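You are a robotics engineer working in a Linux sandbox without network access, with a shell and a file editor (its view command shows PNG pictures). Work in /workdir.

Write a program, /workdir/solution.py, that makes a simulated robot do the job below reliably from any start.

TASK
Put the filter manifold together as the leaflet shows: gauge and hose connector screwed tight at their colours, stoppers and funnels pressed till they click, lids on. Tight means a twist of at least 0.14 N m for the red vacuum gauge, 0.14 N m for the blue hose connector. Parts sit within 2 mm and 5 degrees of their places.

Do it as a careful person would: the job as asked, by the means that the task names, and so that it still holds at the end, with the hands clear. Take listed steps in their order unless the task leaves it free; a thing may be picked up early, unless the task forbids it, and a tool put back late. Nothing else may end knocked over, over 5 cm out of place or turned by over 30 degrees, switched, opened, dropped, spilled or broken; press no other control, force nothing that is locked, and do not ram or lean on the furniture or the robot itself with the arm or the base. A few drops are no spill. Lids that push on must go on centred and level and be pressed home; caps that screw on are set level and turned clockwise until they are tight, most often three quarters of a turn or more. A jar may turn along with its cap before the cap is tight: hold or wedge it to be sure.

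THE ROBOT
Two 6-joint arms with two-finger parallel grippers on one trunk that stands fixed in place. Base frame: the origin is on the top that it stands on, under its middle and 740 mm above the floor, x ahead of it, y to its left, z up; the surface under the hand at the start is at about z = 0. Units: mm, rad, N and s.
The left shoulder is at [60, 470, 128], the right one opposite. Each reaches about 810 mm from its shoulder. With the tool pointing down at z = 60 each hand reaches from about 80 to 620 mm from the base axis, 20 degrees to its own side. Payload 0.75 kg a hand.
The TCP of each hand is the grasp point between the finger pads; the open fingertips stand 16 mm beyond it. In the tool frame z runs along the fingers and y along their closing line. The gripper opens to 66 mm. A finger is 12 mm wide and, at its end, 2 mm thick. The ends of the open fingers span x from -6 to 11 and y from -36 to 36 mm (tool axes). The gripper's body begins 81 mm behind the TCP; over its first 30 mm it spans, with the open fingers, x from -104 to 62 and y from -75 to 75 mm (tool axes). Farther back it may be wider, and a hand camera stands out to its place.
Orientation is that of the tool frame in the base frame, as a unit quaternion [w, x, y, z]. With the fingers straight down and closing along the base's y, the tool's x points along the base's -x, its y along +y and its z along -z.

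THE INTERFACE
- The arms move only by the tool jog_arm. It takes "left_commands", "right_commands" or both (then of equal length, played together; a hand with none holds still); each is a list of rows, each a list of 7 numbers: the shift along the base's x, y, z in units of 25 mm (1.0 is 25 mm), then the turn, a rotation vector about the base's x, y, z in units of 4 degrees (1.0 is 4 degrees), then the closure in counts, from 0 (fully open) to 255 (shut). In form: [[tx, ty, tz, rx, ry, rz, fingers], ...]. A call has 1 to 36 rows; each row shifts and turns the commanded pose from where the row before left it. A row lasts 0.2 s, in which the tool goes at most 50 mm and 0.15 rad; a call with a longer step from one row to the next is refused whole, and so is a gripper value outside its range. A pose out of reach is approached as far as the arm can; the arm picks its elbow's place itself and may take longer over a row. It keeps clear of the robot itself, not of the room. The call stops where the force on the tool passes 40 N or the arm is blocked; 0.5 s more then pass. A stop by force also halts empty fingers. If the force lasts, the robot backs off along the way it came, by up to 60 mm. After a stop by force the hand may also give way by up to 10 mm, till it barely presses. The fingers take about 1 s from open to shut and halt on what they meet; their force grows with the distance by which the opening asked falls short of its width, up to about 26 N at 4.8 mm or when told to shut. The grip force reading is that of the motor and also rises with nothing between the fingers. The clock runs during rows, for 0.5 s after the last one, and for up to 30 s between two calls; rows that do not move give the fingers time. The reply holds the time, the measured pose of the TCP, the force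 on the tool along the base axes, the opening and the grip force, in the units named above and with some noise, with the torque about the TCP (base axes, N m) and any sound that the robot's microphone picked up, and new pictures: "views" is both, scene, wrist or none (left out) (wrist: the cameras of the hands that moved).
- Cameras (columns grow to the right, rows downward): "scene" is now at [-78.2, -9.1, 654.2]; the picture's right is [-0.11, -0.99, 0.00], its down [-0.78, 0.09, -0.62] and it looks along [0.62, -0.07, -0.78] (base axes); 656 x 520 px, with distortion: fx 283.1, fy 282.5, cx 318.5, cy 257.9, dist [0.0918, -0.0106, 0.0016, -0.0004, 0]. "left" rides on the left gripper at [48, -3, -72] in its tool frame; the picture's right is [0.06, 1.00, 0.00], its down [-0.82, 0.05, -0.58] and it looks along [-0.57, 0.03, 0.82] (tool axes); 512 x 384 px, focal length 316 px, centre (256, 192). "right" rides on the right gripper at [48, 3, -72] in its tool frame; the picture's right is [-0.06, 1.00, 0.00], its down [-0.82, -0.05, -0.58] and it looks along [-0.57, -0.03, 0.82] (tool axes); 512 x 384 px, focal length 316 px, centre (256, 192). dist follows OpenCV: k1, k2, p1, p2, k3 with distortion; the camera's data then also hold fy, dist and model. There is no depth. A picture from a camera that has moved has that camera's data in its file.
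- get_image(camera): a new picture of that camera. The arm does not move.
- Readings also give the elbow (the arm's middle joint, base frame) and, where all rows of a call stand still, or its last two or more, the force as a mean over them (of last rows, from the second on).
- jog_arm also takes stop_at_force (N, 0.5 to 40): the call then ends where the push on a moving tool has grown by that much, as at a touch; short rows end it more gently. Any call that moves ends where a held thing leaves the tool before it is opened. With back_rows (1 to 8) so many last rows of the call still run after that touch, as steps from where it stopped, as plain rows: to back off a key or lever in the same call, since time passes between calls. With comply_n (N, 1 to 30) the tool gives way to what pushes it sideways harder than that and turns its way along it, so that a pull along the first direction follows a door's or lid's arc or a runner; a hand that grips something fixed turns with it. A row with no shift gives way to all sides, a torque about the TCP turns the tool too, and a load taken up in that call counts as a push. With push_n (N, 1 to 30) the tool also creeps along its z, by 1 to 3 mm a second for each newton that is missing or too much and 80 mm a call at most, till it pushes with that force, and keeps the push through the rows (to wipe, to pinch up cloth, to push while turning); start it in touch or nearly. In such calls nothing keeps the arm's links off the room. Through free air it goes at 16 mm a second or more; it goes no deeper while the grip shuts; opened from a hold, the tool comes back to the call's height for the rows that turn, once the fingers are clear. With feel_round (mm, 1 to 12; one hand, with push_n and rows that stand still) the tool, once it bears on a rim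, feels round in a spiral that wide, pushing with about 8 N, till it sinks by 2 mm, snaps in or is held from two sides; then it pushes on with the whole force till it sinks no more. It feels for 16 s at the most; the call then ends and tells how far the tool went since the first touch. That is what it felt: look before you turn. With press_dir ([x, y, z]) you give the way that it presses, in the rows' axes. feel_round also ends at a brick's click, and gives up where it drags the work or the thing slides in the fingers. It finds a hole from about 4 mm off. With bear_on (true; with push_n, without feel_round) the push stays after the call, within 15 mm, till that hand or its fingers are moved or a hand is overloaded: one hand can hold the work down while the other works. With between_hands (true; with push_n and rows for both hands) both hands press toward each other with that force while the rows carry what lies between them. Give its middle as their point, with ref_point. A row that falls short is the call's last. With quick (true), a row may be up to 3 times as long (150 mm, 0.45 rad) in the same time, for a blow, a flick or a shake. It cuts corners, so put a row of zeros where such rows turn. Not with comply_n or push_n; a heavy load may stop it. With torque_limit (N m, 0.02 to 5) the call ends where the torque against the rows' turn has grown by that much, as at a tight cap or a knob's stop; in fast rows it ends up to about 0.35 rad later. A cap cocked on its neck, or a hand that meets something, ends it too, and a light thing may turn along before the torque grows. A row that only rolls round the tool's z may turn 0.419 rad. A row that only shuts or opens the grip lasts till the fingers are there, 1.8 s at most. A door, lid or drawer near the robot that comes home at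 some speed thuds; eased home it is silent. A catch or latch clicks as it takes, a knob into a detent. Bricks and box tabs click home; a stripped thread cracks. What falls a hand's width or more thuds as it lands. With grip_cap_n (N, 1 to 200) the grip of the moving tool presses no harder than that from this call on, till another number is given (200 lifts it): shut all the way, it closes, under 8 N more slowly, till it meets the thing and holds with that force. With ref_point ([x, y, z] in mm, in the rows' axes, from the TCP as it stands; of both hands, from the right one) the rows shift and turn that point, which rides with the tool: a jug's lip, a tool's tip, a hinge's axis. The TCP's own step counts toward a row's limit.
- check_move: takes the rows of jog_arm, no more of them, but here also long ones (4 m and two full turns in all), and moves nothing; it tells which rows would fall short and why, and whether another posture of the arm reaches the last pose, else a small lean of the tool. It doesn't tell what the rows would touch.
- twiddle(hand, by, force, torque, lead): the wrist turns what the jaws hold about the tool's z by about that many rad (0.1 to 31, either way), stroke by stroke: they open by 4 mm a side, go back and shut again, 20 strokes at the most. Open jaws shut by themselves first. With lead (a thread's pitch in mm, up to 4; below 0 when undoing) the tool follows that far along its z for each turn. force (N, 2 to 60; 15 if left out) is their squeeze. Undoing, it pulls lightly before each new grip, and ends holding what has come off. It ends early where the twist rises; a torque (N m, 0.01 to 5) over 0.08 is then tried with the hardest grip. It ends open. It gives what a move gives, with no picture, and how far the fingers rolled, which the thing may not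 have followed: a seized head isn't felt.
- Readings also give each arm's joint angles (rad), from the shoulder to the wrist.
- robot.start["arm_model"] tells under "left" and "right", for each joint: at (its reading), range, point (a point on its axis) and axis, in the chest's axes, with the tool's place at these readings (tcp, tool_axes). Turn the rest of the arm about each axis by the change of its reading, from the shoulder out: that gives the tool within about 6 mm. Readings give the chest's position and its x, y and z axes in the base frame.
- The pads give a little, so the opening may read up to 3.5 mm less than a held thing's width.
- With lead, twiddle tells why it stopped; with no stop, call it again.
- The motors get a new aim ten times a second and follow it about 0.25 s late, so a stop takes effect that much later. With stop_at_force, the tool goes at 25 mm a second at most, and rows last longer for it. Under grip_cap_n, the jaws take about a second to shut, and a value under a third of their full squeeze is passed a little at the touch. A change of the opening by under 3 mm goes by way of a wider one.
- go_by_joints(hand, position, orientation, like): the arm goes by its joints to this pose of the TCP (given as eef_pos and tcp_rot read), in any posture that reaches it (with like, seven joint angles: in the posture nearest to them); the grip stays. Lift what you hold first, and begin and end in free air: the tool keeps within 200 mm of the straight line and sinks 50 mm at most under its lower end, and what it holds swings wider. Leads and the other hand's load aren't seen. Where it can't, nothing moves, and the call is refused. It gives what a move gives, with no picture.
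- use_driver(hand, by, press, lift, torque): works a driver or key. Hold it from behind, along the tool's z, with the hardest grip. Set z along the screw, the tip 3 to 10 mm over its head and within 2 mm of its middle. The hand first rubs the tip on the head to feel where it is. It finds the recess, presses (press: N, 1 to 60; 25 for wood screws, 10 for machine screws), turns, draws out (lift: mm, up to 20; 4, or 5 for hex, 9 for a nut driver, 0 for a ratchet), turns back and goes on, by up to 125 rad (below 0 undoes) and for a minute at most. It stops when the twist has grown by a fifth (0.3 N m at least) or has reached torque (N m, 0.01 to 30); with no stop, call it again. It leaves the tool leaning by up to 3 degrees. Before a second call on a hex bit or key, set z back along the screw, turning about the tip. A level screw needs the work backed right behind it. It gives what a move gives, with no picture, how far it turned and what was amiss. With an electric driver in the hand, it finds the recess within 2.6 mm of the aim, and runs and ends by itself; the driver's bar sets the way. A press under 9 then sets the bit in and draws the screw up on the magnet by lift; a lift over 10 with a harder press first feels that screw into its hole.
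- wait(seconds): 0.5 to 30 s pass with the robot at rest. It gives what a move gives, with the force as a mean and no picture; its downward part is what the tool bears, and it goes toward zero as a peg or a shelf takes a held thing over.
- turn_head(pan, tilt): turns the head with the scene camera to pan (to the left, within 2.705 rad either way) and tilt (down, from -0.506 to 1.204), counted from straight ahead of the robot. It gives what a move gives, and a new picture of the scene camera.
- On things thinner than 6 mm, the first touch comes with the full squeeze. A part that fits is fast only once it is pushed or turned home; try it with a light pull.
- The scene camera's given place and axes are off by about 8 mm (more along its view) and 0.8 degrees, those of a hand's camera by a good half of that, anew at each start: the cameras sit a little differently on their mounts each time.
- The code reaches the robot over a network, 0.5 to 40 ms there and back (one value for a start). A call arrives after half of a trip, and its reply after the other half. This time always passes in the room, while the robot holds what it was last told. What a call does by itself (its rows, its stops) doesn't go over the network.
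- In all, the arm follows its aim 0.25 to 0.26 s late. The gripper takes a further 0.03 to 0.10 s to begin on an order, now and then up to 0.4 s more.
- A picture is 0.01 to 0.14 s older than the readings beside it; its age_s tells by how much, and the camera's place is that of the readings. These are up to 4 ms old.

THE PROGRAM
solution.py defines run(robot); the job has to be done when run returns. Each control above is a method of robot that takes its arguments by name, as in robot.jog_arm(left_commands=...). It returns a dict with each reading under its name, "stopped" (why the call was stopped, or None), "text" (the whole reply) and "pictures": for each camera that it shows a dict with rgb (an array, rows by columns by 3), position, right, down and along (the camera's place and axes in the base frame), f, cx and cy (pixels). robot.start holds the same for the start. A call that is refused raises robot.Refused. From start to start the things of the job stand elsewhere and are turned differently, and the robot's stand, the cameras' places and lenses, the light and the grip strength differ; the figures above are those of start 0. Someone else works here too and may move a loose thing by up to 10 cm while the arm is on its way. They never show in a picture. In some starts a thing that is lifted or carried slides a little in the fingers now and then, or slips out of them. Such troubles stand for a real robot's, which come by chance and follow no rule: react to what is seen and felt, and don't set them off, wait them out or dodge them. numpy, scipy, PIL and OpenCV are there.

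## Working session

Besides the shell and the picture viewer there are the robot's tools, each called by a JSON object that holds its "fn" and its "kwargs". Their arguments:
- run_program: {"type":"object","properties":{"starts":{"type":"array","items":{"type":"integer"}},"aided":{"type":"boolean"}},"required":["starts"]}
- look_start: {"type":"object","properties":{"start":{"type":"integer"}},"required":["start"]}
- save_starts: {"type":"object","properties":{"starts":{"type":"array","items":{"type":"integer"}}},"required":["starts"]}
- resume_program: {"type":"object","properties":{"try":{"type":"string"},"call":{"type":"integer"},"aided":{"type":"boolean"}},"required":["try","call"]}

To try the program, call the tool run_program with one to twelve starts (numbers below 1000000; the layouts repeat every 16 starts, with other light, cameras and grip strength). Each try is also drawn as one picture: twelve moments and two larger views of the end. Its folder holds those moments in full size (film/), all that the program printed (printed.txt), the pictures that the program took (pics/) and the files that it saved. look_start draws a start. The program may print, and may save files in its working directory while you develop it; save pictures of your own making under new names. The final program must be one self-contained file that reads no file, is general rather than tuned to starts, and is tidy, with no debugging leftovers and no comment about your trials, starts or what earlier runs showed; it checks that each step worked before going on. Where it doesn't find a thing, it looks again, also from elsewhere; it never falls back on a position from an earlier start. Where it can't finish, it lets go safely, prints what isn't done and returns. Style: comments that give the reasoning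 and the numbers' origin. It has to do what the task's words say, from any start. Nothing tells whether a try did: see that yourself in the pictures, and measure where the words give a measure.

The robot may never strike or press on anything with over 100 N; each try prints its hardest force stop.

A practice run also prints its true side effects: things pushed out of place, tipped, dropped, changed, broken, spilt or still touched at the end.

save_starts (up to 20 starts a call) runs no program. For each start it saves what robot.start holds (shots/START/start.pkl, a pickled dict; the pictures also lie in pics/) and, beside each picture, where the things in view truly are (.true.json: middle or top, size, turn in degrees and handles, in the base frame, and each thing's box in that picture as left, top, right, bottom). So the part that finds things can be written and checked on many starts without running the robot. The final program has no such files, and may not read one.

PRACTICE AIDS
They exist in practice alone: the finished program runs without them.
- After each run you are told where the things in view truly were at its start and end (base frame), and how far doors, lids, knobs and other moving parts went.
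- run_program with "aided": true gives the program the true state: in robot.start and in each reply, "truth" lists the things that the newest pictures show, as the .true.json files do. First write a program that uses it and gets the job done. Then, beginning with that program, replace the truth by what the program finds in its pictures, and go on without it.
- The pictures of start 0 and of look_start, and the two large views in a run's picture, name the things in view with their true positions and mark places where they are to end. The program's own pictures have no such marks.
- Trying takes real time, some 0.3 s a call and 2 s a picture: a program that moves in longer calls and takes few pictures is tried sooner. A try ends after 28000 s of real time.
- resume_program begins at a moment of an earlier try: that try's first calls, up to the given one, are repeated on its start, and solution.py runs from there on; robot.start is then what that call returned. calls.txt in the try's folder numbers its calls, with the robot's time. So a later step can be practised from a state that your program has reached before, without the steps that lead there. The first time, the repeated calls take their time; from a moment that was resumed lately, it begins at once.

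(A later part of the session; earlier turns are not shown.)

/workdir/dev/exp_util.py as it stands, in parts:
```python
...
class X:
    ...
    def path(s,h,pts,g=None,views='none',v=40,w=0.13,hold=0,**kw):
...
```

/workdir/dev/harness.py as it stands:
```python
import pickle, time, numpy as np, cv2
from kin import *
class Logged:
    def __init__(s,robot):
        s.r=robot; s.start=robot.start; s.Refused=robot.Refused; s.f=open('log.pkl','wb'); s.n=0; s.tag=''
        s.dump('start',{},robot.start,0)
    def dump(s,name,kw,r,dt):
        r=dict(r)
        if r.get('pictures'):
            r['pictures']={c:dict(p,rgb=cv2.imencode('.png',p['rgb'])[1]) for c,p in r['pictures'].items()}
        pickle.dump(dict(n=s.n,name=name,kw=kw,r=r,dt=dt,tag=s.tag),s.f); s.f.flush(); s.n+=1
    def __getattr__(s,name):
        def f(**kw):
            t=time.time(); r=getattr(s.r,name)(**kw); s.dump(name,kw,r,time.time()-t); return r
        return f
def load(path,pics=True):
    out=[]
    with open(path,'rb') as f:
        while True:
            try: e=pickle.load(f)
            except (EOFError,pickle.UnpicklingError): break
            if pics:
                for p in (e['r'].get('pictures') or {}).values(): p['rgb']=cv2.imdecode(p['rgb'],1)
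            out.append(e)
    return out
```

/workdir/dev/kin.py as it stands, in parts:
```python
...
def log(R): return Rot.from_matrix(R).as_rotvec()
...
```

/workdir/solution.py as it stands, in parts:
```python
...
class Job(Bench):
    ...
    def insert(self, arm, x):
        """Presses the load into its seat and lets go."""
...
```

{"fn": "run_program", "kwargs": {"starts": [8,15], "aided": true}}

```text
start 8: the program ran to its end; ended at 81 s after 21 calls; force stops 0; side effects: none; picture: runs/015_start8/film.png
truly, at the start (base frame, mm): steel manifold middle [330.0, -30.0, 38.0], turned -90.0 degrees; filter base middle [429.0, 406.0, 31.0], turned -179.0 degrees; glass frit middle [367.0, 373.0, 17.0], turned -90.0 degrees; funnel lid middle [367.0, -257.0, 19.0], turned -90.0 degrees; filter base middle [441.0, -82.0, 25.0], turned 15.0 degrees; glass frit middle [367.0, 285.0, 17.0], turned -90.0 degrees; funnel lid middle [367.0, -345.0, 19.0], turned -90.0 degrees; filter base middle [443.0, 234.0, 31.0], turned -171.0 degrees; glass frit middle [367.0, 197.0, 17.0], turned -90.0 degrees; funnel lid middle [367.0, -433.0, 19.0], turned -90.0 degrees; blue stopper middle [232.0, 346.0, 15.0], turned -83.0 degrees; filter funnel middle [465.0, -189.0, 42.0], turned -41.0 degrees; blue stopper middle [250.0, 261.0, 19.0], turned 118.0 degrees; filter funnel middle [591.0, -342.0, 39.0], turned 152.0 degrees; blue stopper middle [194.0, 93.0, 13.0], turned -138.0 degrees; filter funnel middle [487.0, -483.0, 42.0], turned 82.0 degrees
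truly, at the end (base frame, mm): steel manifold middle [330.0, -30.0, 38.0], turned -90.0 degrees; filter base middle [429.0, 406.0, 31.0], turned -179.0 degrees; glass frit middle [367.0, 373.0, 17.0], turned -90.0 degrees; funnel lid middle [367.0, -257.0, 19.0], turned -90.0 degrees; filter base middle [441.0, -82.0, 25.0], turned 15.0 degrees; glass frit middle [367.0, 285.0, 17.0], turned -90.0 degrees; funnel lid middle [367.0, -345.0, 19.0], turned -90.0 degrees; filter base middle [443.0, 234.0, 31.0], turned -171.0 degrees; glass frit middle [367.0, 197.0, 17.0], turned -90.0 degrees; funnel lid middle [367.0, -433.0, 19.0], turned -90.0 degrees; blue stopper middle [232.0, 346.0, 15.0], turned -83.0 degrees; filter funnel middle [465.0, -189.0, 42.0], turned -41.0 degrees; blue stopper middle [250.0, 261.0, 19.0], turned 118.0 degrees; filter funnel middle [591.0, -342.0, 39.0], turned 152.0 degrees; blue stopper middle [194.0, 93.0, 13.0], turned -138.0 degrees; filter funnel middle [487.0, -483.0, 42.0], turned 82.0 degrees
    work()
    ~~~~^^
  File "solution.py", line 1672, in assemble
    note("STEP", kind, x, "clock", (self.busy or self.arms[0]).reply["clock"])
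    ~~~~^^^^^^^^^^^^^^^^^^^^^^^^^^^^^^^^^^^^^^^^^^^^^^^^^^^^^^^^^^^^^^^^^^^^^^
  File "solution.py", line 1715, in note
    with open('ck_%d.pkl'%(RB[0].n-1),'wb') as f: P(f).dump(JOB[0])
                                                  ~~~~~~~~~^^^^^^^^
_pickle.PicklingError: Can't pickle <class '<run_path>.Job'>: import of module '<run_path>' failed

start 15: the program ran to its end; ended at 80 s after 21 calls; force stops 0; side effects: none; picture: runs/015_start15/film.png
truly, at the start (base frame, mm): steel manifold middle [290.0, -24.0, 38.0], turned -88.0 degrees; filter base middle [414.0, 402.0, 31.0], turned -10.0 degrees; glass frit middle [317.0, 373.0, 17.0], turned -90.0 degrees; funnel lid middle [317.0, -257.0, 19.0], turned -90.0 degrees; filter base middle [105.0, 245.0, 25.0], turned -121.0 degrees; glass frit middle [317.0, 285.0, 17.0], turned -90.0 degrees; funnel lid middle [317.0, -345.0, 19.0], turned -90.0 degrees; filter base middle [165.0, 32.0, 25.0], turned 53.0 degrees; glass frit middle [317.0, 197.0, 17.0], turned -90.0 degrees; funnel lid middle [317.0, -433.0, 19.0], turned -90.0 degrees; blue stopper middle [232.0, 373.0, 19.0], turned -90.0 degrees; filter funnel middle [421.0, -132.0, 39.0], turned -101.0 degrees; blue stopper middle [246.0, 192.0, 19.0], turned 117.0 degrees; filter funnel middle [443.0, -346.0, 45.0], turned -46.0 degrees; blue stopper middle [113.0, 116.0, 13.0], turned -51.0 degrees; filter funnel middle [551.0, -445.0, 39.0], turned -38.0 degrees
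truly, at the end (base frame, mm): steel manifold middle [290.0, -24.0, 38.0], turned -88.0 degrees; filter base middle [414.0, 402.0, 31.0], turned -10.0 degrees; glass frit middle [317.0, 373.0, 17.0], turned -90.0 degrees; funnel lid middle [317.0, -257.0, 19.0], turned -90.0 degrees; filter base middle [105.0, 245.0, 25.0], turned -121.0 degrees; glass frit middle [317.0, 285.0, 17.0], turned -90.0 degrees; funnel lid middle [317.0, -345.0, 19.0], turned -90.0 degrees; filter base middle [165.0, 32.0, 25.0], turned 53.0 degrees; glass frit middle [317.0, 197.0, 17.0], turned -90.0 degrees; funnel lid middle [317.0, -433.0, 19.0], turned -90.0 degrees; blue stopper middle [232.0, 373.0, 19.0], turned -90.0 degrees; filter funnel middle [421.0, -132.0, 39.0], turned -101.0 degrees; blue stopper middle [246.0, 192.0, 19.0], turned 117.0 degrees; filter funnel middle [443.0, -346.0, 45.0], turned -46.0 degrees; blue stopper middle [113.0, 116.0, 13.0], turned -51.0 degrees; filter funnel middle [551.0, -445.0, 39.0], turned -38.0 degrees
    work()
    ~~~~^^
  File "solution.py", line 1672, in assemble
    note("STEP", kind, x, "clock", (self.busy or self.arms[0]).reply["clock"])
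    ~~~~^^^^^^^^^^^^^^^^^^^^^^^^^^^^^^^^^^^^^^^^^^^^^^^^^^^^^^^^^^^^^^^^^^^^^^
  File "solution.py", line 1715, in note
    with open('ck_%d.pkl'%(RB[0].n-1),'wb') as f: P(f).dump(JOB[0])
                                                  ~~~~~~~~~^^^^^^^^
_pickle.PicklingError: Can't pickle <class '<run_path>.Job'>: import of module '<run_path>' failed
```

```bash
cd /workdir && sed -i "s|^PRE=\"import os,sys; |PRE=\"__name__='sol'\\\\nimport os,sys; |" dev/build.py && python dev/build.py dev && head -3 solution.py && mkdir -p tmp/t && cd tmp/t && cat > t.py <<'EOF'
import runpy,pickle,sys
sys.path.insert(0,'/workdir/dev')
g=runpy.run_path('/workdir/solution.py')
from harness import load
L=load('/workdir/runs/015_start8/log.pkl')
class R:
    start=L[0]['r']
    class Refused(Exception): pass
    i=0
    def __getattr__(s,n):
        def f(**kw):
            R.i+=1; return L[R.i]['r']
        return f
g['run'](R())
EOF
python t.py; ls; tail -8 notes.txt
```

```text
__name__='sol'
import os,sys; os.environ['OMP_NUM_THREADS']=os.environ['OPENBLAS_NUM_THREADS']='1'; sys.path.insert(0,'/workdir/dev')
"""Puts the filter manifold together.
    self.read(self.robot.jog_arm(**{self.side + "_commands": rows[:36]}, **extra))
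              ~~~~~~~~~~~~~~~~~~^^^^^^^^^^^^^^^^^^^^^^^^^^^^^^^^^^^^^^^^^^^^^^^^^
  File "/workdir/dev/harness.py", line 14, in f
    t=time.time(); r=getattr(s.r,name)(**kw); s.dump(name,kw,r,time.time()-t); return r
                     ~~~~~~~~~~~~~~~~~^^^^^^
  File "/workdir/tmp/t/t.py", line 12, in f
    R.i+=1; return L[R.i]['r']
                   ~^^^^^
IndexError: list index out of range

ck_21.pkl
log.pkl
notes.txt
t.py
views.pkl
    t=time.time(); r=getattr(s.r,name)(**kw); s.dump(name,kw,r,time.time()-t); return r
                     ~~~~~~~~~~~~~~~~~^^^^^^
  File "/workdir/tmp/t/t.py", line 12, in f
    R.i+=1; return L[R.i]['r']
                   ~^^^^^
IndexError: list index out of range

21 END cpu 5
```

{"fn": "run_program", "kwargs": {"starts": [8,15], "aided": true}}

```text
start 8: the program ran to its end; ended at 1395 s after 539 calls; force stops 0; side effects: none; picture: runs/016_start8/film.png
truly, at the start (base frame, mm): steel manifold middle [330.0, -30.0, 38.0], turned -90.0 degrees; filter base middle [429.0, 406.0, 31.0], turned -179.0 degrees; glass frit middle [367.0, 373.0, 17.0], turned -90.0 degrees; funnel lid middle [367.0, -257.0, 19.0], turned -90.0 degrees; filter base middle [441.0, -82.0, 25.0], turned 15.0 degrees; glass frit middle [367.0, 285.0, 17.0], turned -90.0 degrees; funnel lid middle [367.0, -345.0, 19.0], turned -90.0 degrees; filter base middle [443.0, 234.0, 31.0], turned -171.0 degrees; glass frit middle [367.0, 197.0, 17.0], turned -90.0 degrees; funnel lid middle [367.0, -433.0, 19.0], turned -90.0 degrees; blue stopper middle [232.0, 346.0, 15.0], turned -83.0 degrees; filter funnel middle [465.0, -189.0, 42.0], turned -41.0 degrees; blue stopper middle [250.0, 261.0, 19.0], turned 118.0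 degrees; filter funnel middle [591.0, -342.0, 39.0], turned 152.0 degrees; blue stopper middle [194.0, 93.0, 13.0], turned -138.0 degrees; filter funnel middle [487.0, -483.0, 42.0], turned 82.0 degrees
truly, at the end (base frame, mm): steel manifold middle [325.0, -29.0, 38.0], turned -89.0 degrees; filter base middle [325.0, 52.0, 85.0], turned 136.0 degrees; glass frit middle [367.0, 373.0, 17.0], turned -90.0 degrees; funnel lid middle [367.0, -257.0, 19.0], turned -90.0 degrees; filter base middle [327.0, -111.0, 85.0], turned 76.0 degrees; glass frit middle [367.0, 285.0, 17.0], turned -90.0 degrees; funnel lid middle [367.0, -345.0, 19.0], turned -90.0 degrees; filter base middle [325.0, -30.0, 85.0], turned 144.0 degrees; glass frit middle [367.0, 197.0, 17.0], turned -90.0 degrees; funnel lid middle [367.0, -433.0, 19.0], turned -90.0 degrees; blue stopper middle [324.0, 53.0, 74.0], turned -84.0 degrees; filter funnel middle [465.0, -189.0, 42.0], turned -41.0 degrees; blue stopper middle [325.0, -30.0, 74.0], turned 94.0 degrees; filter funnel middle [591.0, -342.0, 39.0], turned 152.0 degrees; blue stopper middle [326.0, -111.0, 74.0], turned -152.0 degrees; filter funnel middle [487.0, -483.0, 42.0], turned 82.0 degrees
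connector: the connector stands on the rim of its seat
frit: the frit is not where it was
frit: the frit is not where it was
frit: the frit is not where it was
frit: the frit is not where it was
frit: the frit is not where it was
frit: the frit is not where it was
frit: the frit is not where it was
frit: the frit is not where it was
Stopped: the frit will not go home
Not done: frit, frit, frit, funnel, funnel, funnel, lid, lid, lid

start 15: the program ran to its end; ended at 1719 s after 716 calls; force stops 0; side effects: none; picture: runs/016_start15/film.png
truly, at the start (base frame, mm): steel manifold middle [290.0, -24.0, 38.0], turned -88.0 degrees; filter base middle [414.0, 402.0, 31.0], turned -10.0 degrees; glass frit middle [317.0, 373.0, 17.0], turned -90.0 degrees; funnel lid middle [317.0, -257.0, 19.0], turned -90.0 degrees; filter base middle [105.0, 245.0, 25.0], turned -121.0 degrees; glass frit middle [317.0, 285.0, 17.0], turned -90.0 degrees; funnel lid middle [317.0, -345.0, 19.0], turned -90.0 degrees; filter base middle [165.0, 32.0, 25.0], turned 53.0 degrees; glass frit middle [317.0, 197.0, 17.0], turned -90.0 degrees; funnel lid middle [317.0, -433.0, 19.0], turned -90.0 degrees; blue stopper middle [232.0, 373.0, 19.0], turned -90.0 degrees; filter funnel middle [421.0, -132.0, 39.0], turned -101.0 degrees; blue stopper middle [246.0, 192.0, 19.0], turned 117.0 degrees; filter funnel middle [443.0, -346.0, 45.0], turned -46.0 degrees; blue stopper middle [113.0, 116.0, 13.0], turned -51.0 degrees; filter funnel middle [551.0, -445.0, 39.0], turned -38.0 degrees
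truly, at the end (base frame, mm): steel manifold middle [285.0, -25.0, 38.0], turned -89.0 degrees; funnel lid middle [283.0, 58.0, 186.0], turned -179.0 degrees; funnel lid middle [288.0, -108.0, 186.0], turned -53.0 degrees; funnel lid middle [284.0, -25.0, 186.0], turned -31.0 degrees; blue stopper middle [285.0, -25.0, 74.0], turned -133.0 degrees; filter funnel middle [287.0, -107.0, 142.0], turned -84.0 degrees; blue stopper middle [284.0, 57.0, 74.0], turned 118.0 degrees; filter funnel middle [285.0, -25.0, 142.0], turned 0.0 degrees; blue stopper middle [287.0, -107.0, 74.0], turned -79.0 degrees; filter funnel middle [284.0, 57.0, 142.0], turned 26.0 degrees; red vacuum gauge middle [282.0, 112.0, 73.0], turned -31.0 degrees; blue hose connector middle [288.0, -162.0, 77.0], turned -83.0 degrees; yellow coupling middle [200.0, -632.0, 14.0], turned -126.0 degrees; yellow hose middle [380.0, -632.0, 10.0]; red coupling middle [200.0, 572.0, 14.0], turned 51.0 degrees; blue coupling middle [200.0, -585.0, 14.0], turned -126.0 degrees
The manifold is assembled.
```

```bash
cd /workdir && grep -v "travel\|TRY" runs/016_start15/notes.txt | sed -n '17,215p' | cut -c1-170
```

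```text
21   manifold q 0.75 n 321 [ 0.3  0.  -0.6 -0.1 -0.1 -0. ] [292.7 -20.5]
21 calibrated right 2 7 -575.6641 [  2.5  -1.1   8.4   5.9 -38.4   6.3]
21 STEP gauge -138.3 clock 80.5
25 examine ['connector', 'stopper'] [114. 120.  20.] score 0.86 ('stopper', array([117., 119.,   1.]), 1)
28 examine ['funnel'] [ 408. -126.   40.] score 0.82 ('funnel', array([ 425., -128.,   -1.]), 0)
31 examine ['connector', 'stopper'] [255. 201.  20.] score 0.85 ('stopper', array([249., 195.,   5.]), 1)
34 examine ['lid'] [ 318. -255.   22.] score 0.87 ('lid', array([ 321., -254.,    6.]), 0)
36 examine ['connector', 'stopper'] [ 201. -363.   20.] score 0.75 ('connector', array([ 202., -362.,    4.]), 1)
38 examine ['lid'] [ 321. -345.   22.] score 0.87 ('lid', array([ 321., -342.,    6.]), 0)
40 examine ['funnel'] [ 435. -336.   40.] score 0.83 ('funnel', array([ 447., -343.,    4.]), 0)
42 examine ['gauge'] [ 228. -231.   30.] score 0.80 ('gauge', array([ 238., -235.,    8.]), 1)
45 examine ['stopper'] [204. 480.  20.] score 0.17 ('stopper', array([198., 464.,  21.]), 80)
47 examine ['stopper'] [228. 375.  20.] score 0.80 ('stopper', array([234., 376.,   5.]), 0)
50 examine ['lid'] [ 324. -435.   22.] score 0.88 ('lid', array([ 321., -430.,    5.]), 0)
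52 examine ['funnel'] [ 594. -471.   40.] score 0.30 ('funnel', array([ 556., -442.,   70.]), 179)
54 examine ['funnel'] [ 537. -432.   40.] score 0.82 ('funnel', array([ 555., -442.,   -3.]), 0)
56 examine ['base', 'frit'] [171.  36.  30.] score 0.77 ('base', array([167.,  35.,   1.]), 0)
59 examine ['base', 'frit'] [315. 198.  30.] score 0.92 ('frit', array([319., 201.,  12.]), 0)
61 examine ['base', 'frit'] [312. 288.  30.] score 0.92 ('frit', array([318., 288.,  12.]), 0)
64 examine ['base', 'frit'] [486. -93.  30.] score 0.40 ('frit', array([531., -75., -11.]), 3)
67 examine ['base', 'frit'] [111.  51.  30.] score 0.85 ('base', array([168.,  35.,   1.]), 0)
69 examine ['base', 'frit'] [312. 375.  30.] score 0.91 ('frit', array([319., 377.,  11.]), 0)
72 examine ['base'] [480. -66.  30.] score 0.39 ('base', array([537., -64.,  25.]), 66)
75 examine ['base'] [108. 255.  30.] score 0.78 ('base', array([107., 248.,   1.]), 0)
77 examine ['base'] [177.  93.  30.] score 0.34 ('base', array([169.,  43.,   9.]), 1)
79 examine ['base'] [477.  72.  30.] score 0.40 ('base', array([446.,  87.,  15.]), 73)
81 examine ['base'] [480. 108.  30.] score 0.34 ('base', array([515.,  87.,   9.]), 0)
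84 examine ['base'] [ 486. -189.   30.] score 0.28 ('base', array([ 433., -180.,    1.]), 68)
86 examine ['base'] [480.   0.  30.] score 0.29 ('base', array([428.,   6.,   7.]), 68)
88 examine ['base'] [ 486. -153.   30.] score 0.23 ('base', array([ 494., -167.,   -4.]), 1)
91 examine ['base'] [63. 99. 30.] score 0.10 ('base', array([92., 86., -9.]), 58)
93 examine ['base'] [93. 84. 30.] score 0.06 ('base', array([ 89., 129.,   0.]), 1)
95 examine ['base'] [480. 150.  30.] score 0.24 ('base', array([425., 157.,  20.]), 73)
97 examine ['base'] [123. 177.  30.] score 0.21 ('base', array([135., 193.,   3.]), 55)
99 examine ['base'] [432. 423.  30.] score 0.78 ('base', array([415., 405.,   6.]), 1)
99 plan direct 2.5 ('right', array([ 238., -235.,    8.]), 30)
99 pick gauge right tilt 30
102   part gauge q 0.88 n 139 colour 0.88 [-1.   0.2 -0.6 -0.2  0.9 -0. ] at [ 236.5 -234.5    6.9]
103   part gauge q 0.86 n 177 colour 1.00 [-0.  -0.3  0.1 -0.2 -0.1 -0. ] at [ 236.5 -234.8    7.1]
106   closed in [-0.1  0.1 -0.1  0.  -0.1  0. ] [1.4 0.4 3.2]
108   gripped 40.3
109   load ['0.75', '0.74'] mid [4.3 0.1 9. ] slid [-0.3  0.1 -0.4] axis [-28.9   0.6 -49.5] w 40.3
110   load ['0.77', '0.77'] mid [4.3 0.1 9.1] slid [0.1 0.  0.1] axis [-28.8   0.5 -49.6] w 40.3
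110   manifold q 0.79 n 82 [-0.3 -1.2 -0.1 -0.  -0.1  0.1] [292.8 -20.8]
111   load ['0.78', '0.78'] mid [4.3 0.1 9.2] slid [-0.1 -0.   0.2] axis [-28.8   0.6 -49.6] w 40.3
111   manifold q 0.75 n 124 [-0.2 -1.7  1.  -0.1 -0.   0.2] [292.9 -20.8]
111     lower [ 1.9 -1.  26.4 -0.3  0.1 -0.3] [0.2 1.7 2.8] []
112     lower [-1.7 -1.7 16.1 -0.3  0.4  0.1] [0.9 2.3 2.2] []
113     lower [-2.1 -1.6 11.6 -0.7  0.6  0. ] [-2.7 -7.8 -0.1] []
114     lower [ 2.2  1.  10.8  0.3 -0.4 -0.1] [-0.2  1.5  1.4] []
115     lower [-0.7 -0.7  7.9 -0.3 -0.2  0.4] [0.4 0.2 0.2] []
116     lower [-1.3 -0.   7.9  0.   0.5 -0.3] [-2.6 -6.2 -0.4] []
117     lower [ 0.3  1.3  7.3  0.3 -0.2  0.2] [-1.2 -0.3  7.2] []
118     lower [-0.1  0.1  3.7  0.1  0.   0. ] [0.4 3.5 8.2] []
119     ease [-0.   0.1  3.7  0.1  0.   0. ] [-3.4 -5.4 -1.4] []
122   released [] {-82.8: 0, 0.0: 0, 82.8: 0, -138.3: 0, 138.3: 0}
124   manifold q 0.77 n 213 [-0.1 -0.1 -0.   0.   0.  -0. ] [293.  -22.1]
124 inspect gauge -138.3 ['0.88', '0.89'] colour 0.98 [array([0.1, 0.3, 3.5]), array([0.2, 0.4, 3.5])] ['0.3', '0.4']
124 screw gauge left tilt 0 cost 0.1
125   manifold q 0.74 n 251 [-0.2  0.3  0.3  0.  -0.  -0. ] [292.7 -21.7]
129   closed in [-0.1  0.3 -0.7 -0.3 -0.   0.1] [ 1.5 -1.9  3. ]
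130   manifold q 0.69 n 52 [-0.4 -1.2  1.  -0.2  0.2  0. ] [292.8 -22. ]
131   stroke 0 [ 0.4  0.8 -2.   1.   0.6  0.2] [ 4.1 -5.6 -0.5]
136     turned to -2.45 twist 0.05 [ 0.7 -0.3 -1.5  1.1  0.2 -1. ] [-0.4 -0.3 -4. ] 40.5 None []
140   manifold q 0.78 n 63 [-1.  -0.6  1.2 -0.2  0.4  0. ] [292.2 -22.1]
141   stroke 1 [ 0.4  0.8  1.  -0.3 -0.1 -0.2] [-2.9  2.9 -0.8]
146     turned to -2.45 twist 0.05 [-0.6 -0.1  1.9 -0.7 -0.2 -0.6] [ 1.6 -0.1  1.5] 40.8 None []
150   manifold q 0.77 n 55 [ 0.5  0.2  0.6  0.1 -0.2  0. ] [292.  -22.5]
151   stroke 2 [-0.7 -0.5 -0.1  0.6  0.5 -0.3] [ 2.9 -4.3 -0.7]
156     turned to -2.45 twist 0.08 [ 0.7 -1.1  0.5  0.6  0.2 -0.9] [ 0.9 -2.  -2.8] 40.3 None []
160   manifold q 0.79 n 67 [-0.7 -0.2  0.7 -0.1  0.2  0. ] [291.4 -22. ]
161   stroke 3 [ 0.   0.4  1.5 -0.6 -0.1  0.3] [-1.4  2.9 -0.2]
166     turned to -2.16 twist -0.30 [ -1.   -0.2   2.2  -1.   -0.1 -17.4] [ 0.2  1.  -0.1] 40.6 stopped in row 5 (left hand): the torque grew by the amount asked; the com
167     tighten q6 -2.159 twist -0.03 40.6 []
168     tighten q6 -2.162 twist 0.32 40.6 []
174   manifold q 0.80 n 204 [ 0.   0.1 -0.1  0.  -0.   0. ] [291.3 -22.1]
174 inspect gauge -138.3 ['0.90', '0.90'] colour 0.95 [array([ 0. ,  0.3, -1. ]), array([ 0. ,  0.3, -1. ])] ['0.4', '0.4']
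174 STEP connector 138.3 clock 719.5
174 plan direct 0.0 ('right', array([ 202., -362.,    4.]), 0)
174 pick connector right tilt 0
176   part connector q 0.58 n 94 colour 0.87 [-1.7 -0.4  2.5 -0.6 -0.3  0. ] at [ 200.6 -361.9    6.9]
177   part connector q 0.56 n 112 colour 0.90 [-0.   0.1 -0.  -0.2  0.2  0. ] at [ 200.6 -361.9    6.8]
180   closed in [ 0.2 -0.  -0.7  0.  -0.1 -0. ] [ 0.8 -0.3  3.5]
182   gripped 24.4
183   load ['0.55', '0.55'] mid [ 4.5  0.  10.7] slid [-0.1  0.   0.3] axis [ -0.2  -0.1 -57.3] w 24.4
184   load ['0.55', '0.55'] mid [ 4.3 -0.  10.9] slid [-0.1 -0.   0.2] axis [ -0.3  -0.1 -57.3] w 24.4
184   manifold q 0.69 n 131 [ 1.3  1.4  0.9  0.1 -0.1 -0.3] [291.2 -20.8]
185   load ['0.55', '0.56'] mid [ 3.8 -0.3 11.4] slid [-0.5 -0.3  0.5] axis [ -0.2   0.3 -57.3] w 24.4
185   manifold q 0.71 n 126 [ 0.9  0.7  0.8  0.  -0.1 -0.2] [291.1 -20.5]
185     lower [ 0.1  0.3 27.3 -0.  -0.2  0. ] [0.6 0.2 2.5] []
186     lower [ 0.3 -0.2 20.3 -0.  -0.2  0. ] [0.4 0.1 3.4] []
187     lower [ 0.3 -0.3 15.2  0.2  0.4  0. ] [-0.4  0.   2.9] []
188     lower [ 0.1 -0.8 13.2 -0.1  0.3  0. ] [0.6 1.1 3.4] []
189     lower [-0.3  0.9  9.9  0.2  0.1  0. ] [0.8 0.6 2.5] []
190     lower [ 0.  -0.3  7.5 -0.  -0.2  0. ] [1.8 0.6 3.2] []
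191     lower [ 0.2 -0.1  5.8  0.2 -0.2  0. ] [1.6 1.1 3.7] []
192     lower [0.4 0.2 1.9 0.2 0.1 0. ] [-0.5 -1.5  0.9] []
193     lower [0.5 0.2 1.8 0.2 0.1 0.2] [ 0.4 -0.6  9.3] []
194     ease [ 0.4  0.2  1.8  0.1 -0.1  0. ] [ 0.  -2.1  3.8] []
197   released [] {-82.8: 0, 0.0: 0, 82.8: 0, -138.3: 0, 138.3: 0}
198   manifold q 0.81 n 144 [-0.2  0.1 -0.  -0.1  0.   0.1] [290.8 -19.2]
198 inspect connector 138.3 ['0.65', '0.69'] colour 0.97 [array([ 0. , -0.1,  3.1]), array([-0.2,  0.4,  2.4])] ['1.3', '2.0']
198 screw connector right tilt 0 cost 0.1
199   manifold q 0.68 n 122 [ 0.7 -0.9 -0.7 -0.2 -0.2 -0.1] [290.7 -19.3]
203   closed in [-0.6  0.4 -0.3  0.2  0.1 -0.1] [-0.2  0.6  3.1]
204   manifold q 0.75 n 208 [0.1 0.5 1.2 0.4 0.  0.3] [290.9 -19.4]
205   stroke 0 [ 0.7  1.2 -0.5 -0.7  0.3  0.1] [ 2.4  3.2 -2.3]
210     turned to 2.41 twist 0.07 [ 3.2  1.4  0.  -0.5  0.   0.4] [-0.3  2.6 -0.1] 24.3 None []
214   manifold q 0.72 n 180 [-0.9 -0.5  0.5 -0.1  0.2  0. ] [289.5 -20. ]
215   stroke 1 [-0.2 -0.9  0.4  0.3 -0.1  0.2] [-2.5 -2.6 -1.4]
220     turned to 2.40 twist 0.05 [ 1.5 -1.8  1.6  0.2 -1.1  0.5] [-0.5 -0.6  0.3] 24.5 None []
224   manifold q 0.79 n 189 [-0.1  0.9  1.2  0.4  0.  -0. ] [289.4 -20.7]
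225   stroke 2 [-0.2 -0.2 -0.3 -0.8  0.2 -0.1] [ 4.6  6.4 -0.9]
230     turned to 2.41 twist 0.08 [ 2.9 -0.6  0.4 -0.6 -0.4  0.6] [-0.2  5.2 -2.7] 24.6 None []
234   manifold q 0.81 n 168 [-0.5  0.6  0.8  0.2  0.2 -0. ] [288.7 -21.3]
235   stroke 3 [ 1.  -0.8  1.5  0.4 -0.5  0.2] [-0.1 -1.2 -1.2]
240     turned to 2.27 twist -0.12 [ 0.8  0.   2.2  0.7 -1.2 -7.2] [ 1.5  1.3 -0.2] 24.6 stopped in row 7 (right hand): the torque grew by the amount asked; the commanded
241     tighten q6 2.272 twist 0.03 24.6 []
242     tighten q6 2.293 twist 0.24 24.6 []
243     tighten q6 2.311 twist 0.29 24.6 []
244     tighten q6 2.344 twist 0.27 24.6 []
245     tighten q6 2.368 twist 0.27 24.6 []
246     tighten q6 2.396 twist 0.22 24.6 []
247     tighten q6 2.414 twist 0.28 24.4 []
248     tighten q6 2.442 twist 0.34 24.4 []
254   manifold q 0.80 n 157 [ 0.   0.3  0.2  0.  -0.   0. ] [288.2 -20.6]
254 inspect connector 138.3 ['0.71', '0.75'] colour 0.98 [array([-0.1,  0.3, -1.6]), array([ 0.9, -1.5, -1. ])] ['0.8', '2.4']
254 STEP stopper 82.8 clock 930.8
254 plan direct 0.4 ('right', array([117., 119.,   1.]), 10)
254 pick stopper right tilt 10
255   part stopper q 0.87 n 120 colour 1.00 [-1.  -1.3  0.7 -0.   0.4 -0.1] at [115.6 117.8   1.6]
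256   part stopper q 0.84 n 144 colour 1.00 [-0.  -0.1  0.   0.1  0.1 -0.2] at [115.5 117.7   1.6]
259   closed in [ 0.1  0.7  1.7  0.1 -0.1 -0.3] [0.  2.3 2.2]
261   gripped 34.9
262   load ['0.68', '0.68'] mid [ 3.  -0.1  9.7] slid [-1.6 -0.1 -2.2] axis [-11.5   0.  -56.1] w 34.9
263   load ['0.59', '0.59'] mid [ 3.1 -0.1  9.7] slid [ 0.  0. -0.] axis [-11.6  -0.4 -56.1] w 34.9
263   manifold q 0.68 n 139 [ 0.3 -0.6 -0.2 -0.  -0.1 -0. ] [288.2 -21.3]
264   load ['0.65', '0.64'] mid [ 3.1 -0.2  9.7] slid [-0. -0.  0.] axis [-11.6  -0.3 -56.1] w 34.9
264   manifold q 0.73 n 165 [ 0.6 -0.2  0.2  0.1 -0.2 -0. ] [288.1 -21.7]
264     lower [-0.6 -0.4 31.1 -0.3  0.1 -0.2] [0.8 0.6 3.1] []
265     lower [ 0.  -0.4 24.2 -0.   0.3  0.4] [0.8 0.9 3.2] []
266     lower [ 0.8  0.4 20.6  0.  -0.   0.2] [ 1.6 -0.2  2.2] []
267     lower [ 0.1  0.2 17.6 -0.1 -0.3 -0.3] [1.2 1.8 2. ] []
268     lower [-0.3 -0.2 15.1 -0.1 -0.   0.2] [0.2 1.6 2.2] []
269     lower [-0.8  0.  13.2 -0.   0.1 -0. ] [0.3 0.8 3.3] []
270     lower [ 1.   0.1 10.7  0.3 -0.1 -0.3] [0.7 0.7 3.7] []
271     lower [ 0.1 -0.3  8.6 -0.1 -0.1  0.5] [0.7 1.6 3.5] []
272     lower [-0.6 -0.3  4.8 -0.1  0.1  0.2] [ 0.  -1.4  2.1] []
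273     lower [ 0.   0.4  2.4  0.1  0.  -0.2] [0.5 1.3 3.4] []
274     lower [-0.2  0.   1.3 -0.1 -0.   0.1] [-1.7 -0.3  4.9] []
275     lower [-0.4  0.3  0.1  0.3  0.   0.1] [-1.   0.1 13.4] ['snap']
276     ease [-0.4  0.4  0.1  0.3  0.   0.1] [-5.3 -7.4  1.7] []
279   released [] {-82.8: 0, 0.0: 0, 82.8: 1, -138.3: 0, 138.3: 0}
280   manifold q 0.73 n 260 [-0.   0.7  0.3  0.2 -0.  -0. ] [288.5 -21.5]
280 inspect stopper 82.8 ['0.82', '0.84'] colour 1.00 [array([ 0.1,  0.3, -0.2]), array([ 0.2,  0.3, -0.2])] ['0.2', '0.5']
280 STEP stopper 0.0 clock 969.9
280 plan direct 0.3 ('left', array([234., 376.,   5.]), 10)
280 pick stopper left tilt 10
282   part stopper q 0.79 n 120 colour 1.00 [-1.1  0.4  0.9  0.3  0.2 -1. ] at [232.9 376.9   6.2]
283   part stopper q 0.81 n 148 colour 1.00 [ 0.1 -0.1  0.4 -0.3 -0.  -0.1] at [232.9 376.7   6.5]
286   closed in [ 0.1 -0.1 -0.2 -0.2  0.3  0.4] [0.9 1.  4.6]
288   gripped 33.3
289   load ['0.69', '0.69'] mid [ 5.2 -0.1 11.5] slid [ 0.6 -0.1 -0.4] axis [-10.1   0.1 -56.4] w 33.3
290   load ['0.69', '0.68'] mid [ 5.2  0.1 11.4] slid [ 0.1  0.2 -0.1] axis [-11.9   0.3 -56. ] w 32.7
290   manifold q 0.76 n 129 [ 0.2  0.2 -0.1  0.  -0.1 -0.1] [288.3 -21.2]
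291   load ['0.73', '0.70'] mid [ 5.4  0.1 11.5] slid [ 0.2 -0.   0.1] axis [-10.2   0.1 -56.4] w 32.7
291   manifold q 0.69 n 151 [ 0.3 -0.1 -0.5 -0.  -0.1 -0.1] [288.4 -21.1]
291     lower [ 0.8 -0.4 32.9 -1.2 -0.9 -0.3] [  6.2 -12.5   1.3] []
292     lower [-0.8  4.3 20.8  0.4  0.1 -0.6] [-4.2  5.3 -0.7] []
293     lower [ 0.7  1.5 18.6 -0.2 -0.  -0.3] [-1.6  4.   1. ] []
294     lower [ 0.6  1.2 16.5 -0.  -0.  -0.3] [-1.4  6.5  0.2] []
295     lower [ 0.4 -2.2 16.1 -0.7 -0.1  0.1] [ 2.2 -2.5  2.1] []
296     lower [-1.4  1.7 15.2  0.4 -0.2 -0.4] [-3.3  8.2 -2.4] []
297     lower [ 0.4  1.  13.3  0.1  0.2  0.1] [-1.1  3.3  0.6] []
298     lower [ 0.9  0.  12.3 -0.   0.1  0.2] [-2.1  4.2  1.2] []
299     lower [ 1.2 -1.4 12.2 -0.4  0.1  0.1] [0.6 0.3 4. ] []
300     lower [-0.1  0.3  6.6 -0.  -0.1  0.1] [0.  3.  0.1] []
301     lower [-0.1  0.3  6.3 -0.  -0.1  0.1] [-2.   2.4  1.1] []
302     lower [-0.1  0.1  3.6 -0.3  0.2  0. ] [ 0.6 -4.   3.1] []
303     lower [-0.1  0.1  1.5  0.  -0.  -0.1] [-4.   6.6  2. ] []
304     lower [-0.1 -0.   1.4  0.  -0.  -0.1] [-1.   1.   5.2] []
305     lower [-0.4  0.3  0.5  0.2  0.  -0.1] [-2.2  3.9 10.8] ['snap']
306     ease [-0.4  0.   0.6  0.  -0.   0.1] [-2.2  4.2  7. ] []
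309   released [] {-82.8: 0, 0.0: 1, 82.8: 1, -138.3: 0, 138.3: 0}
310   manifold q 0.70 n 416 [ 0.1  0.3 -0.6  0.1 -0.   0. ] [288.8 -22. ]
310 inspect stopper 0.0 ['0.84', '0.85'] colour 1.00 [array([-0.5, -0.3,  0.4]), array([-1. , -0.8,  0.8])] ['0.4', '1.0']
310 STEP stopper -82.8 clock 1019.4
310 plan direct 0.0 ('left', array([249., 195.,   5.]), 0)
310 pick stopper left tilt 0
311   part stopper q 0.82 n 111 colour 1.00 [-0.7  1.1  1.  -0.4  0.4  0. ] at [248.  195.7   5.9]
312   part stopper q 0.80 n 133 colour 1.00 [-0.3  0.4  0.6  0.2  0.2  0.1] at [247.7 196.1   6.5]
315   closed in [-0.1 -0.1  0.1 -0.3  0.   0.2] [ 0.5 -0.2  3. ]
317   gripped 34.3
318   load ['0.79', '0.76'] mid [ 5.4 -0.  11.1] slid [ 0.8 -0.  -0.8] axis [ -0.2   0.2 -57.3] w 34.3
319   load ['0.78', '0.78'] mid [ 5.4 -0.  11.2] slid [-0.  -0.   0.1] axis [ -0.4   0.1 -57.3] w 34.3
319   manifold q 0.75 n 172 [ 0.3 -0.  -0.8  0.  -0.1  0. ] [288.6 -22. ]
320   load ['0.79', '0.79'] mid [ 5.4 -0.  11.1] slid [ 0.  0. -0.] axis [ -0.4   0.1 -57.3] w 34.3
320   manifold q 0.75 n 184 [ 0.4  0.3 -0.6  0.1 -0.2 -0. ] [288.5 -22. ]
320     lower [-0.3 -0.2 34.8 -0.   0.3 -0. ] [ 1.5 -1.6  3.3] []
```

View /workdir/runs/016_start15/film.png

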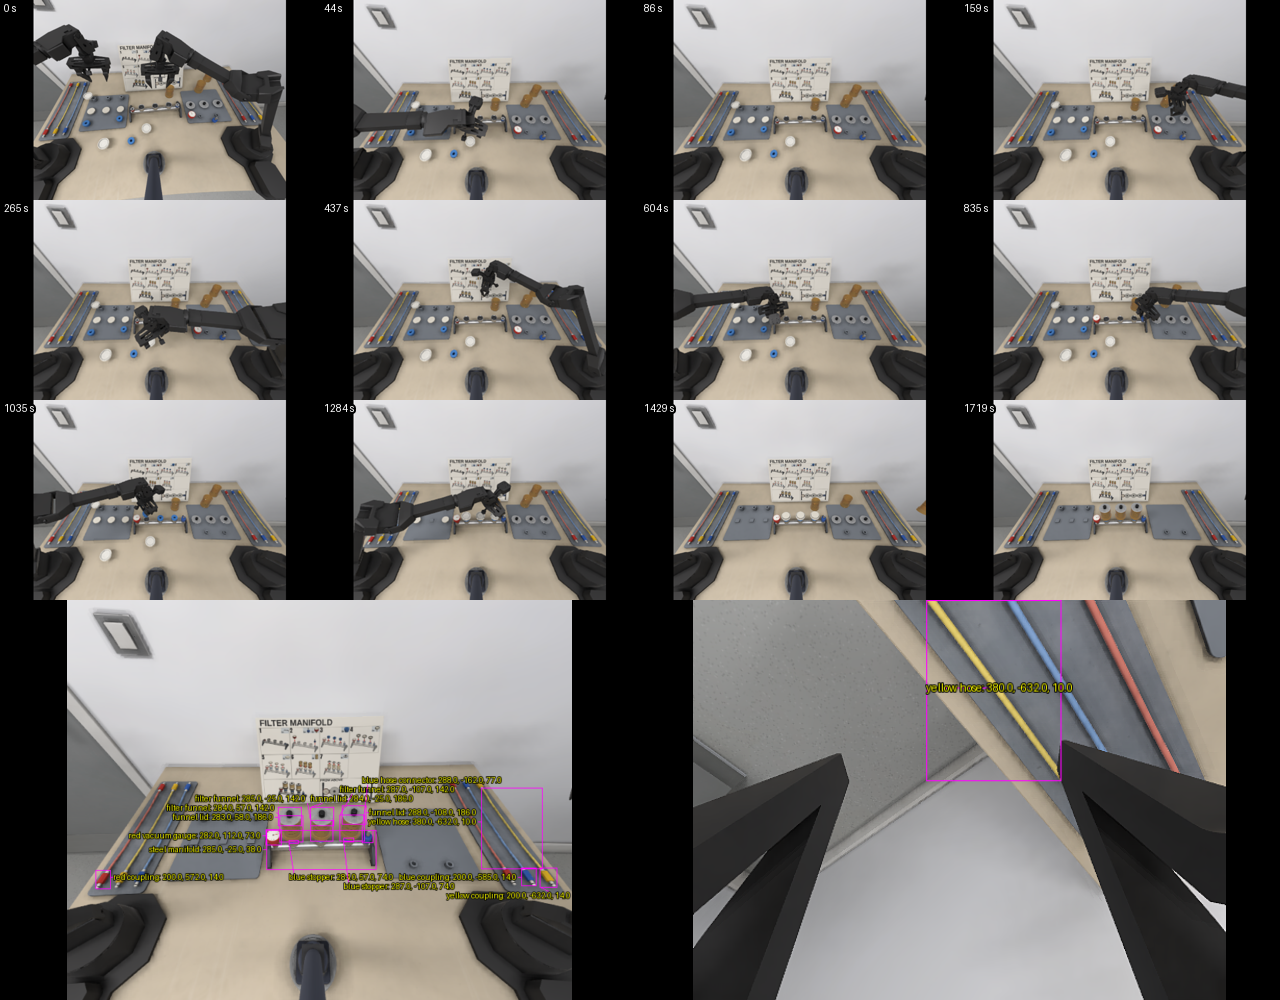

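```bash
cd /workdir && ls -l --time-style=full-iso runs/016_start15/ck_21.pkl runs/016_start15/notes.txt runs/016_start8/notes.txt | cut -c30-; du -sh runs/016_start15; tail -1 runs/016_start15/notes.txt; grep -v "travel\|TRY\|lower\| manifold q" runs/016_start15/notes.txt | awk '$1>338' | grep -v "  part\|closed in\|released\|ease" | cut -c1-150 | head -120
```

```text
9 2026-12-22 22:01:11.522069501 +0000 runs/016_start15/ck_21.pkl
7 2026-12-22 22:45:18.702785178 +0000 runs/016_start15/notes.txt
4 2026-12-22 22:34:36.090490234 +0000 runs/016_start8/notes.txt
116M	runs/016_start15
716 END cpu 153
345   gripped 50.3
346   load ['0.54', '0.52'] mid [ 3.9 -0.3  9.3] slid [-0.7 -0.3 -0.1] axis [ -0.6   1.2 -57.3] w 50.3
347   load ['0.55', '0.56'] mid [ 4.  -0.3  9.2] slid [ 0.1 -0.  -0.1] axis [ -0.6   0.  -57.3] w 50.3
348   load ['0.55', '0.56'] mid [ 4.  -0.2  9.3] slid [-0.1  0.1  0.1] axis [ -0.4   0.1 -57.3] w 50.3
370 inspect base 82.8 ['0.82', '0.82'] colour 1.00 [array([ 0.1, -0.1,  0.7]), array([ 0.1, -0.2,  0.8])] ['0.2', '0.2']
370 STEP base 0.0 clock 1108.8
370 plan direct 0.3 ('left', array([415., 405.,   6.]), 10)
370 pick base left tilt 10
378   gripped 50.5
379   load ['0.72', '0.72'] mid [ 3.7 -0.   8.3] slid [-0.9 -0.  -1.1] axis [ -9.9   0.1 -56.4] w 50.5
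380   load ['0.74', '0.74'] mid [ 3.7 -0.   8.3] slid [ 0.   0.  -0.1] axis [ -9.9   0.1 -56.4] w 50.5
381   load ['0.73', '0.73'] mid [3.7 0.  8.3] slid [-0.  0.  0.] axis [ -9.9   0.1 -56.4] w 50.5
410 inspect base 0.0 ['0.74', '0.74'] colour 1.00 [array([-0.2,  0.1,  1.5]), array([-0.2,  0. ,  1.5])] ['0.6', '0.6']
410 plan direct 0.0 ('right', array([289., -22.,  61.]), 0)
410 pick base right tilt 0
418   gripped 50.4
431 inspect base 0.0 ['0.81', '0.81'] colour 1.00 [array([-0.5, -0.1,  0.2]), array([-0.7,  0. ,  0.1])] ['0.4', '0.5']
431 STEP base -82.8 clock 1204.5
431 plan direct 0.0 ('left', array([107., 248.,   1.]), 0)
431 pick base left tilt 0
439   gripped 49.9
440   load ['0.66', '0.66'] mid [ 4.3 -0.   9.3] slid [-0.3 -0.  -0.1] axis [  0.2   1.1 -57.3] w 49.9
441   load ['0.71', '0.71'] mid [4.4 0.  9.3] slid [0. 0. 0.] axis [  0.2   1.1 -57.3] w 49.9
442   load ['0.70', '0.70'] mid [4.3 0.  9.3] slid [-0. -0. -0.] axis [  0.2   1.2 -57.3] w 49.9
464 inspect base -82.8 ['0.73', '0.70'] colour 1.00 [array([0.3, 0.3, 0.6]), array([0.9, 0.6, 0.2])] ['0.1', '0.3']
464 STEP frit 82.8 clock 1259.0
464 plan direct 3.4 ('left', array([318., 288.,  12.]), 30)
464 pick frit left tilt 30
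471   gripped 42.0
472   load ['0.86', '0.87'] mid [ 5.5 -0.1 12.1] slid [ 0.9 -0.1 -0.8] axis [-28.8   0.2 -49.5] w 42.0
474   load ['0.94', '0.94'] mid [ 5.6 -0.1 12.1] slid [ 0.1  0.  -0.1] axis [-28.9   0.2 -49.5] w 42.0
475   load ['0.89', '0.89'] mid [ 5.6 -0.1 12.1] slid [0. 0. 0.] axis [-28.9   0.2 -49.5] w 42.0
490 inspect frit 82.8 ['0.77', '0.77'] colour 1.00 [array([-0.7, -0.1, -0.7]), array([-0.5, -0.4, -0.3])] ['0.8', '1.0']
490 STEP frit 0.0 clock 1314.4
490 plan direct 1.1 ('left', array([319., 201.,  12.]), 10)
490 pick frit left tilt 10
498   gripped 42.1
499   load ['0.92', '0.92'] mid [ 4.3  0.  12.7] slid [-0.3  0.  -0.2] axis [-10.   -0.2 -56.4] w 42.1
500   load ['0.88', '0.87'] mid [ 4.3  0.  12.8] slid [-0.   0.   0.1] axis [ -9.9  -0.2 -56.4] w 42.1
501   load ['0.81', '0.83'] mid [ 4.3  0.1 12.7] slid [ 0.   0.  -0.1] axis [-10.   -0.3 -56.4] w 42.1
514 inspect frit 0.0 ['0.87', '0.87'] colour 1.00 [array([-0.5, -0.3,  0.4]), array([-0.6, -0.5,  0.6])] ['0.3', '0.2']
514 STEP frit -82.8 clock 1358.1
514 plan direct 0.9 ('left', array([319., 377.,  11.]), 0)
514 pick frit left tilt 0
521   gripped 41.8
522   load ['0.93', '0.93'] mid [ 4.2 -0.  12.3] slid [-0.4 -0.  -0.6] axis [ -0.1   0.2 -57.3] w 41.8
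523   load ['0.80', '0.77'] mid [ 4.3 -0.  12.2] slid [ 0.  -0.  -0.1] axis [ -0.2   0.1 -57.3] w 41.8
524   load ['0.85', '0.83'] mid [ 4.3 -0.  12.2] slid [ 0.  0. -0.] axis [ -0.3   0.  -57.3] w 41.8
536 inspect frit -82.8 ['0.83', '0.84'] colour 1.00 [array([ 0.3,  0.4, -0.4]), array([ 0.3,  0.5, -0.5])] ['0.6', '0.8']
536 STEP funnel -82.8 clock 1393.4
536 plan direct 1.5 ('right', array([ 555., -442.,   -3.]), 20)
536 pick funnel right tilt 20
544   gripped 55.2
545   load ['0.72', '0.71'] mid [ 4.5 -0.3  9.9] slid [-0.1 -0.3  0.5] axis [-19.4   0.1 -53.9] w 55.2
546   load ['0.72', '0.71'] mid [ 4.4 -0.2 10. ] slid [-0.   0.1  0.1] axis [-19.5   0.1 -53.9] w 55.2
546   manifold None None [289.  -22.7]
548 find manifold (0.719263941710111, array([288.9, -22.4,  -0.9]))
551   load ['0.72', '0.71'] mid [ 4.6 -0.2 10. ] slid [ 0.2  0.  -0. ] axis [-19.5   0.2 -53.9] w 55.2
552   load ['0.64', '0.61'] mid [ 4.9 -0.1  8. ] slid [ 0.3  0.1 -2. ] axis [-18.7   0.2 -54.2] w 55.2
552   manifold None None [289.7 -21.6]
570 inspect funnel -82.8 ['0.68', '0.69'] colour 1.00 [array([0.1, 0.3, 0.5]), array([-0.1,  0.1,  0.8])] ['0.4', '0.5']
570 STEP funnel 0.0 clock 1478.2
570 plan direct 0.2 ('right', array([ 447., -343.,    4.]), 10)
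570 pick funnel right tilt 10
578   gripped 56.0
579   load ['0.78', '0.77'] mid [ 3.9 -0.1  8.7] slid [-0.7 -0.1 -0.7] axis [ -9.9   0.2 -56.4] w 56.0
580   load ['0.73', '0.72'] mid [ 3.9 -0.1  8.7] slid [-0. -0.  0.] axis [ -9.9   0.1 -56.4] w 56.0
581   load ['0.76', '0.76'] mid [ 3.9 -0.1  8.7] slid [ 0.  0. -0.] axis [ -9.9   0.1 -56.4] w 56.0
597 inspect funnel 0.0 ['0.63', '0.63'] colour 1.00 [array([ 0. ,  1. , -0.2]), array([ 0. ,  1.1, -0.3])] ['0.4', '0.4']
597 STEP funnel 82.8 clock 1523.5
597 plan direct 0.0 ('right', array([ 425., -128.,   -1.]), 0)
597 pick funnel right tilt 0
604   gripped 55.2
605   load ['0.73', '0.72'] mid [ 4.4 -0.1  8.9] slid [-0.2 -0.1 -0.5] axis [ -0.2   0.1 -57.3] w 55.2
606   load ['0.76', '0.75'] mid [ 4.4 -0.1  8.9] slid [ 0. -0. -0.] axis [ -0.1  -0.  -57.3] w 55.2
607   load ['0.74', '0.74'] mid [ 4.4 -0.1  8.9] slid [-0.  0.  0.] axis [ -0.1  -0.  -57.3] w 55.2
623 inspect funnel 82.8 ['0.54', '0.53'] colour 1.00 [array([0.2, 0.4, 0.3]), array([0.4, 0.1, 0.4])] ['0.4', '0.7']
623 STEP lid -82.8 clock 1561.8
623 plan direct 2.9 ('right', array([ 321., -254.,    6.]), 30)
623 pick lid right tilt 30
630   gripped 14.2
631   load ['0.75', '0.76'] mid [ 4.9 -0.2  9.6] slid [ 0.3 -0.2 -0.8] axis [-29.   -0.  -49.4] w 14.2
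632   load ['0.79', '0.79'] mid [ 6.  -0.1  8.6] slid [ 1.1  0.1 -1. ] axis [-29.2  -0.2 -49.3] w 14.2
633   load ['0.82', '0.82'] mid [ 6.  -0.1  8.5] slid [-0.  -0.  -0.1] axis [-29.   -0.2 -49.4] w 14.2
655 inspect lid -82.8 ['0.84', '0.84'] colour 1.00 [array([-0.7,  0.2,  0.9]), array([-0.7,  0.2,  1. ])] ['0.5', '0.5']
655 STEP lid 0.0 clock 1622.4
655 plan direct 0.4 ('right', array([ 321., -430.,    5.]), 10)
655 pick lid right tilt 10
663   gripped 14.1
664   load ['0.81', '0.81'] mid [ 4.2 -0.2 10.5] slid [-0.4 -0.2  0.1] axis [-10.1  -0.3 -56.4] w 14.4
665   load ['0.68', '0.67'] mid [ 4.4 -0.2 10.8] slid [ 0.1 -0.1  0.4] axis [ -9.4  -0.3 -56.5] w 14.4
666   load ['0.69', '0.70'] mid [ 4.2 -0.1 10.7] slid [-0.2  0.1 -0.1] axis [ -9.9   0.4 -56.4] w 14.4
686 inspect lid 0.0 ['0.79', '0.79'] colour 1.00 [array([-0.8, -1. ,  0.1]), array([-0.8, -1. ,  0.1])] ['0.8', '0.8']
686 STEP lid 82.8 clock 1671.9
686 plan direct 0.0 ('right', array([ 321., -342.,    6.]), 0)
686 pick lid right tilt 0
693   gripped 14.4
694   load ['0.81', '0.81'] mid [ 4.6 -0.1 10.1] slid [-0.  -0.1 -0.3] axis [ -0.1  -0.1 -57.3] w 14.4
695   load ['0.70', '0.71'] mid [ 4.6 -0.2 10.1] slid [ 0.  -0.1 -0. ] axis [ -0.1  -0.7 -57.3] w 14.4
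696   load ['0.69', '0.69'] mid [ 4.6 -0.2 10.1] slid [ 0. -0.  0.] axis [ -0.1  -0.8 -57.3] w 14.4
715 inspect lid 82.8 ['0.79', '0.80'] colour 1.00 [array([0.7, 1.3, 0.3]), array([ 0.5,  1.7, -0.1])] ['0.6', '0.8']
716 END cpu 153
```

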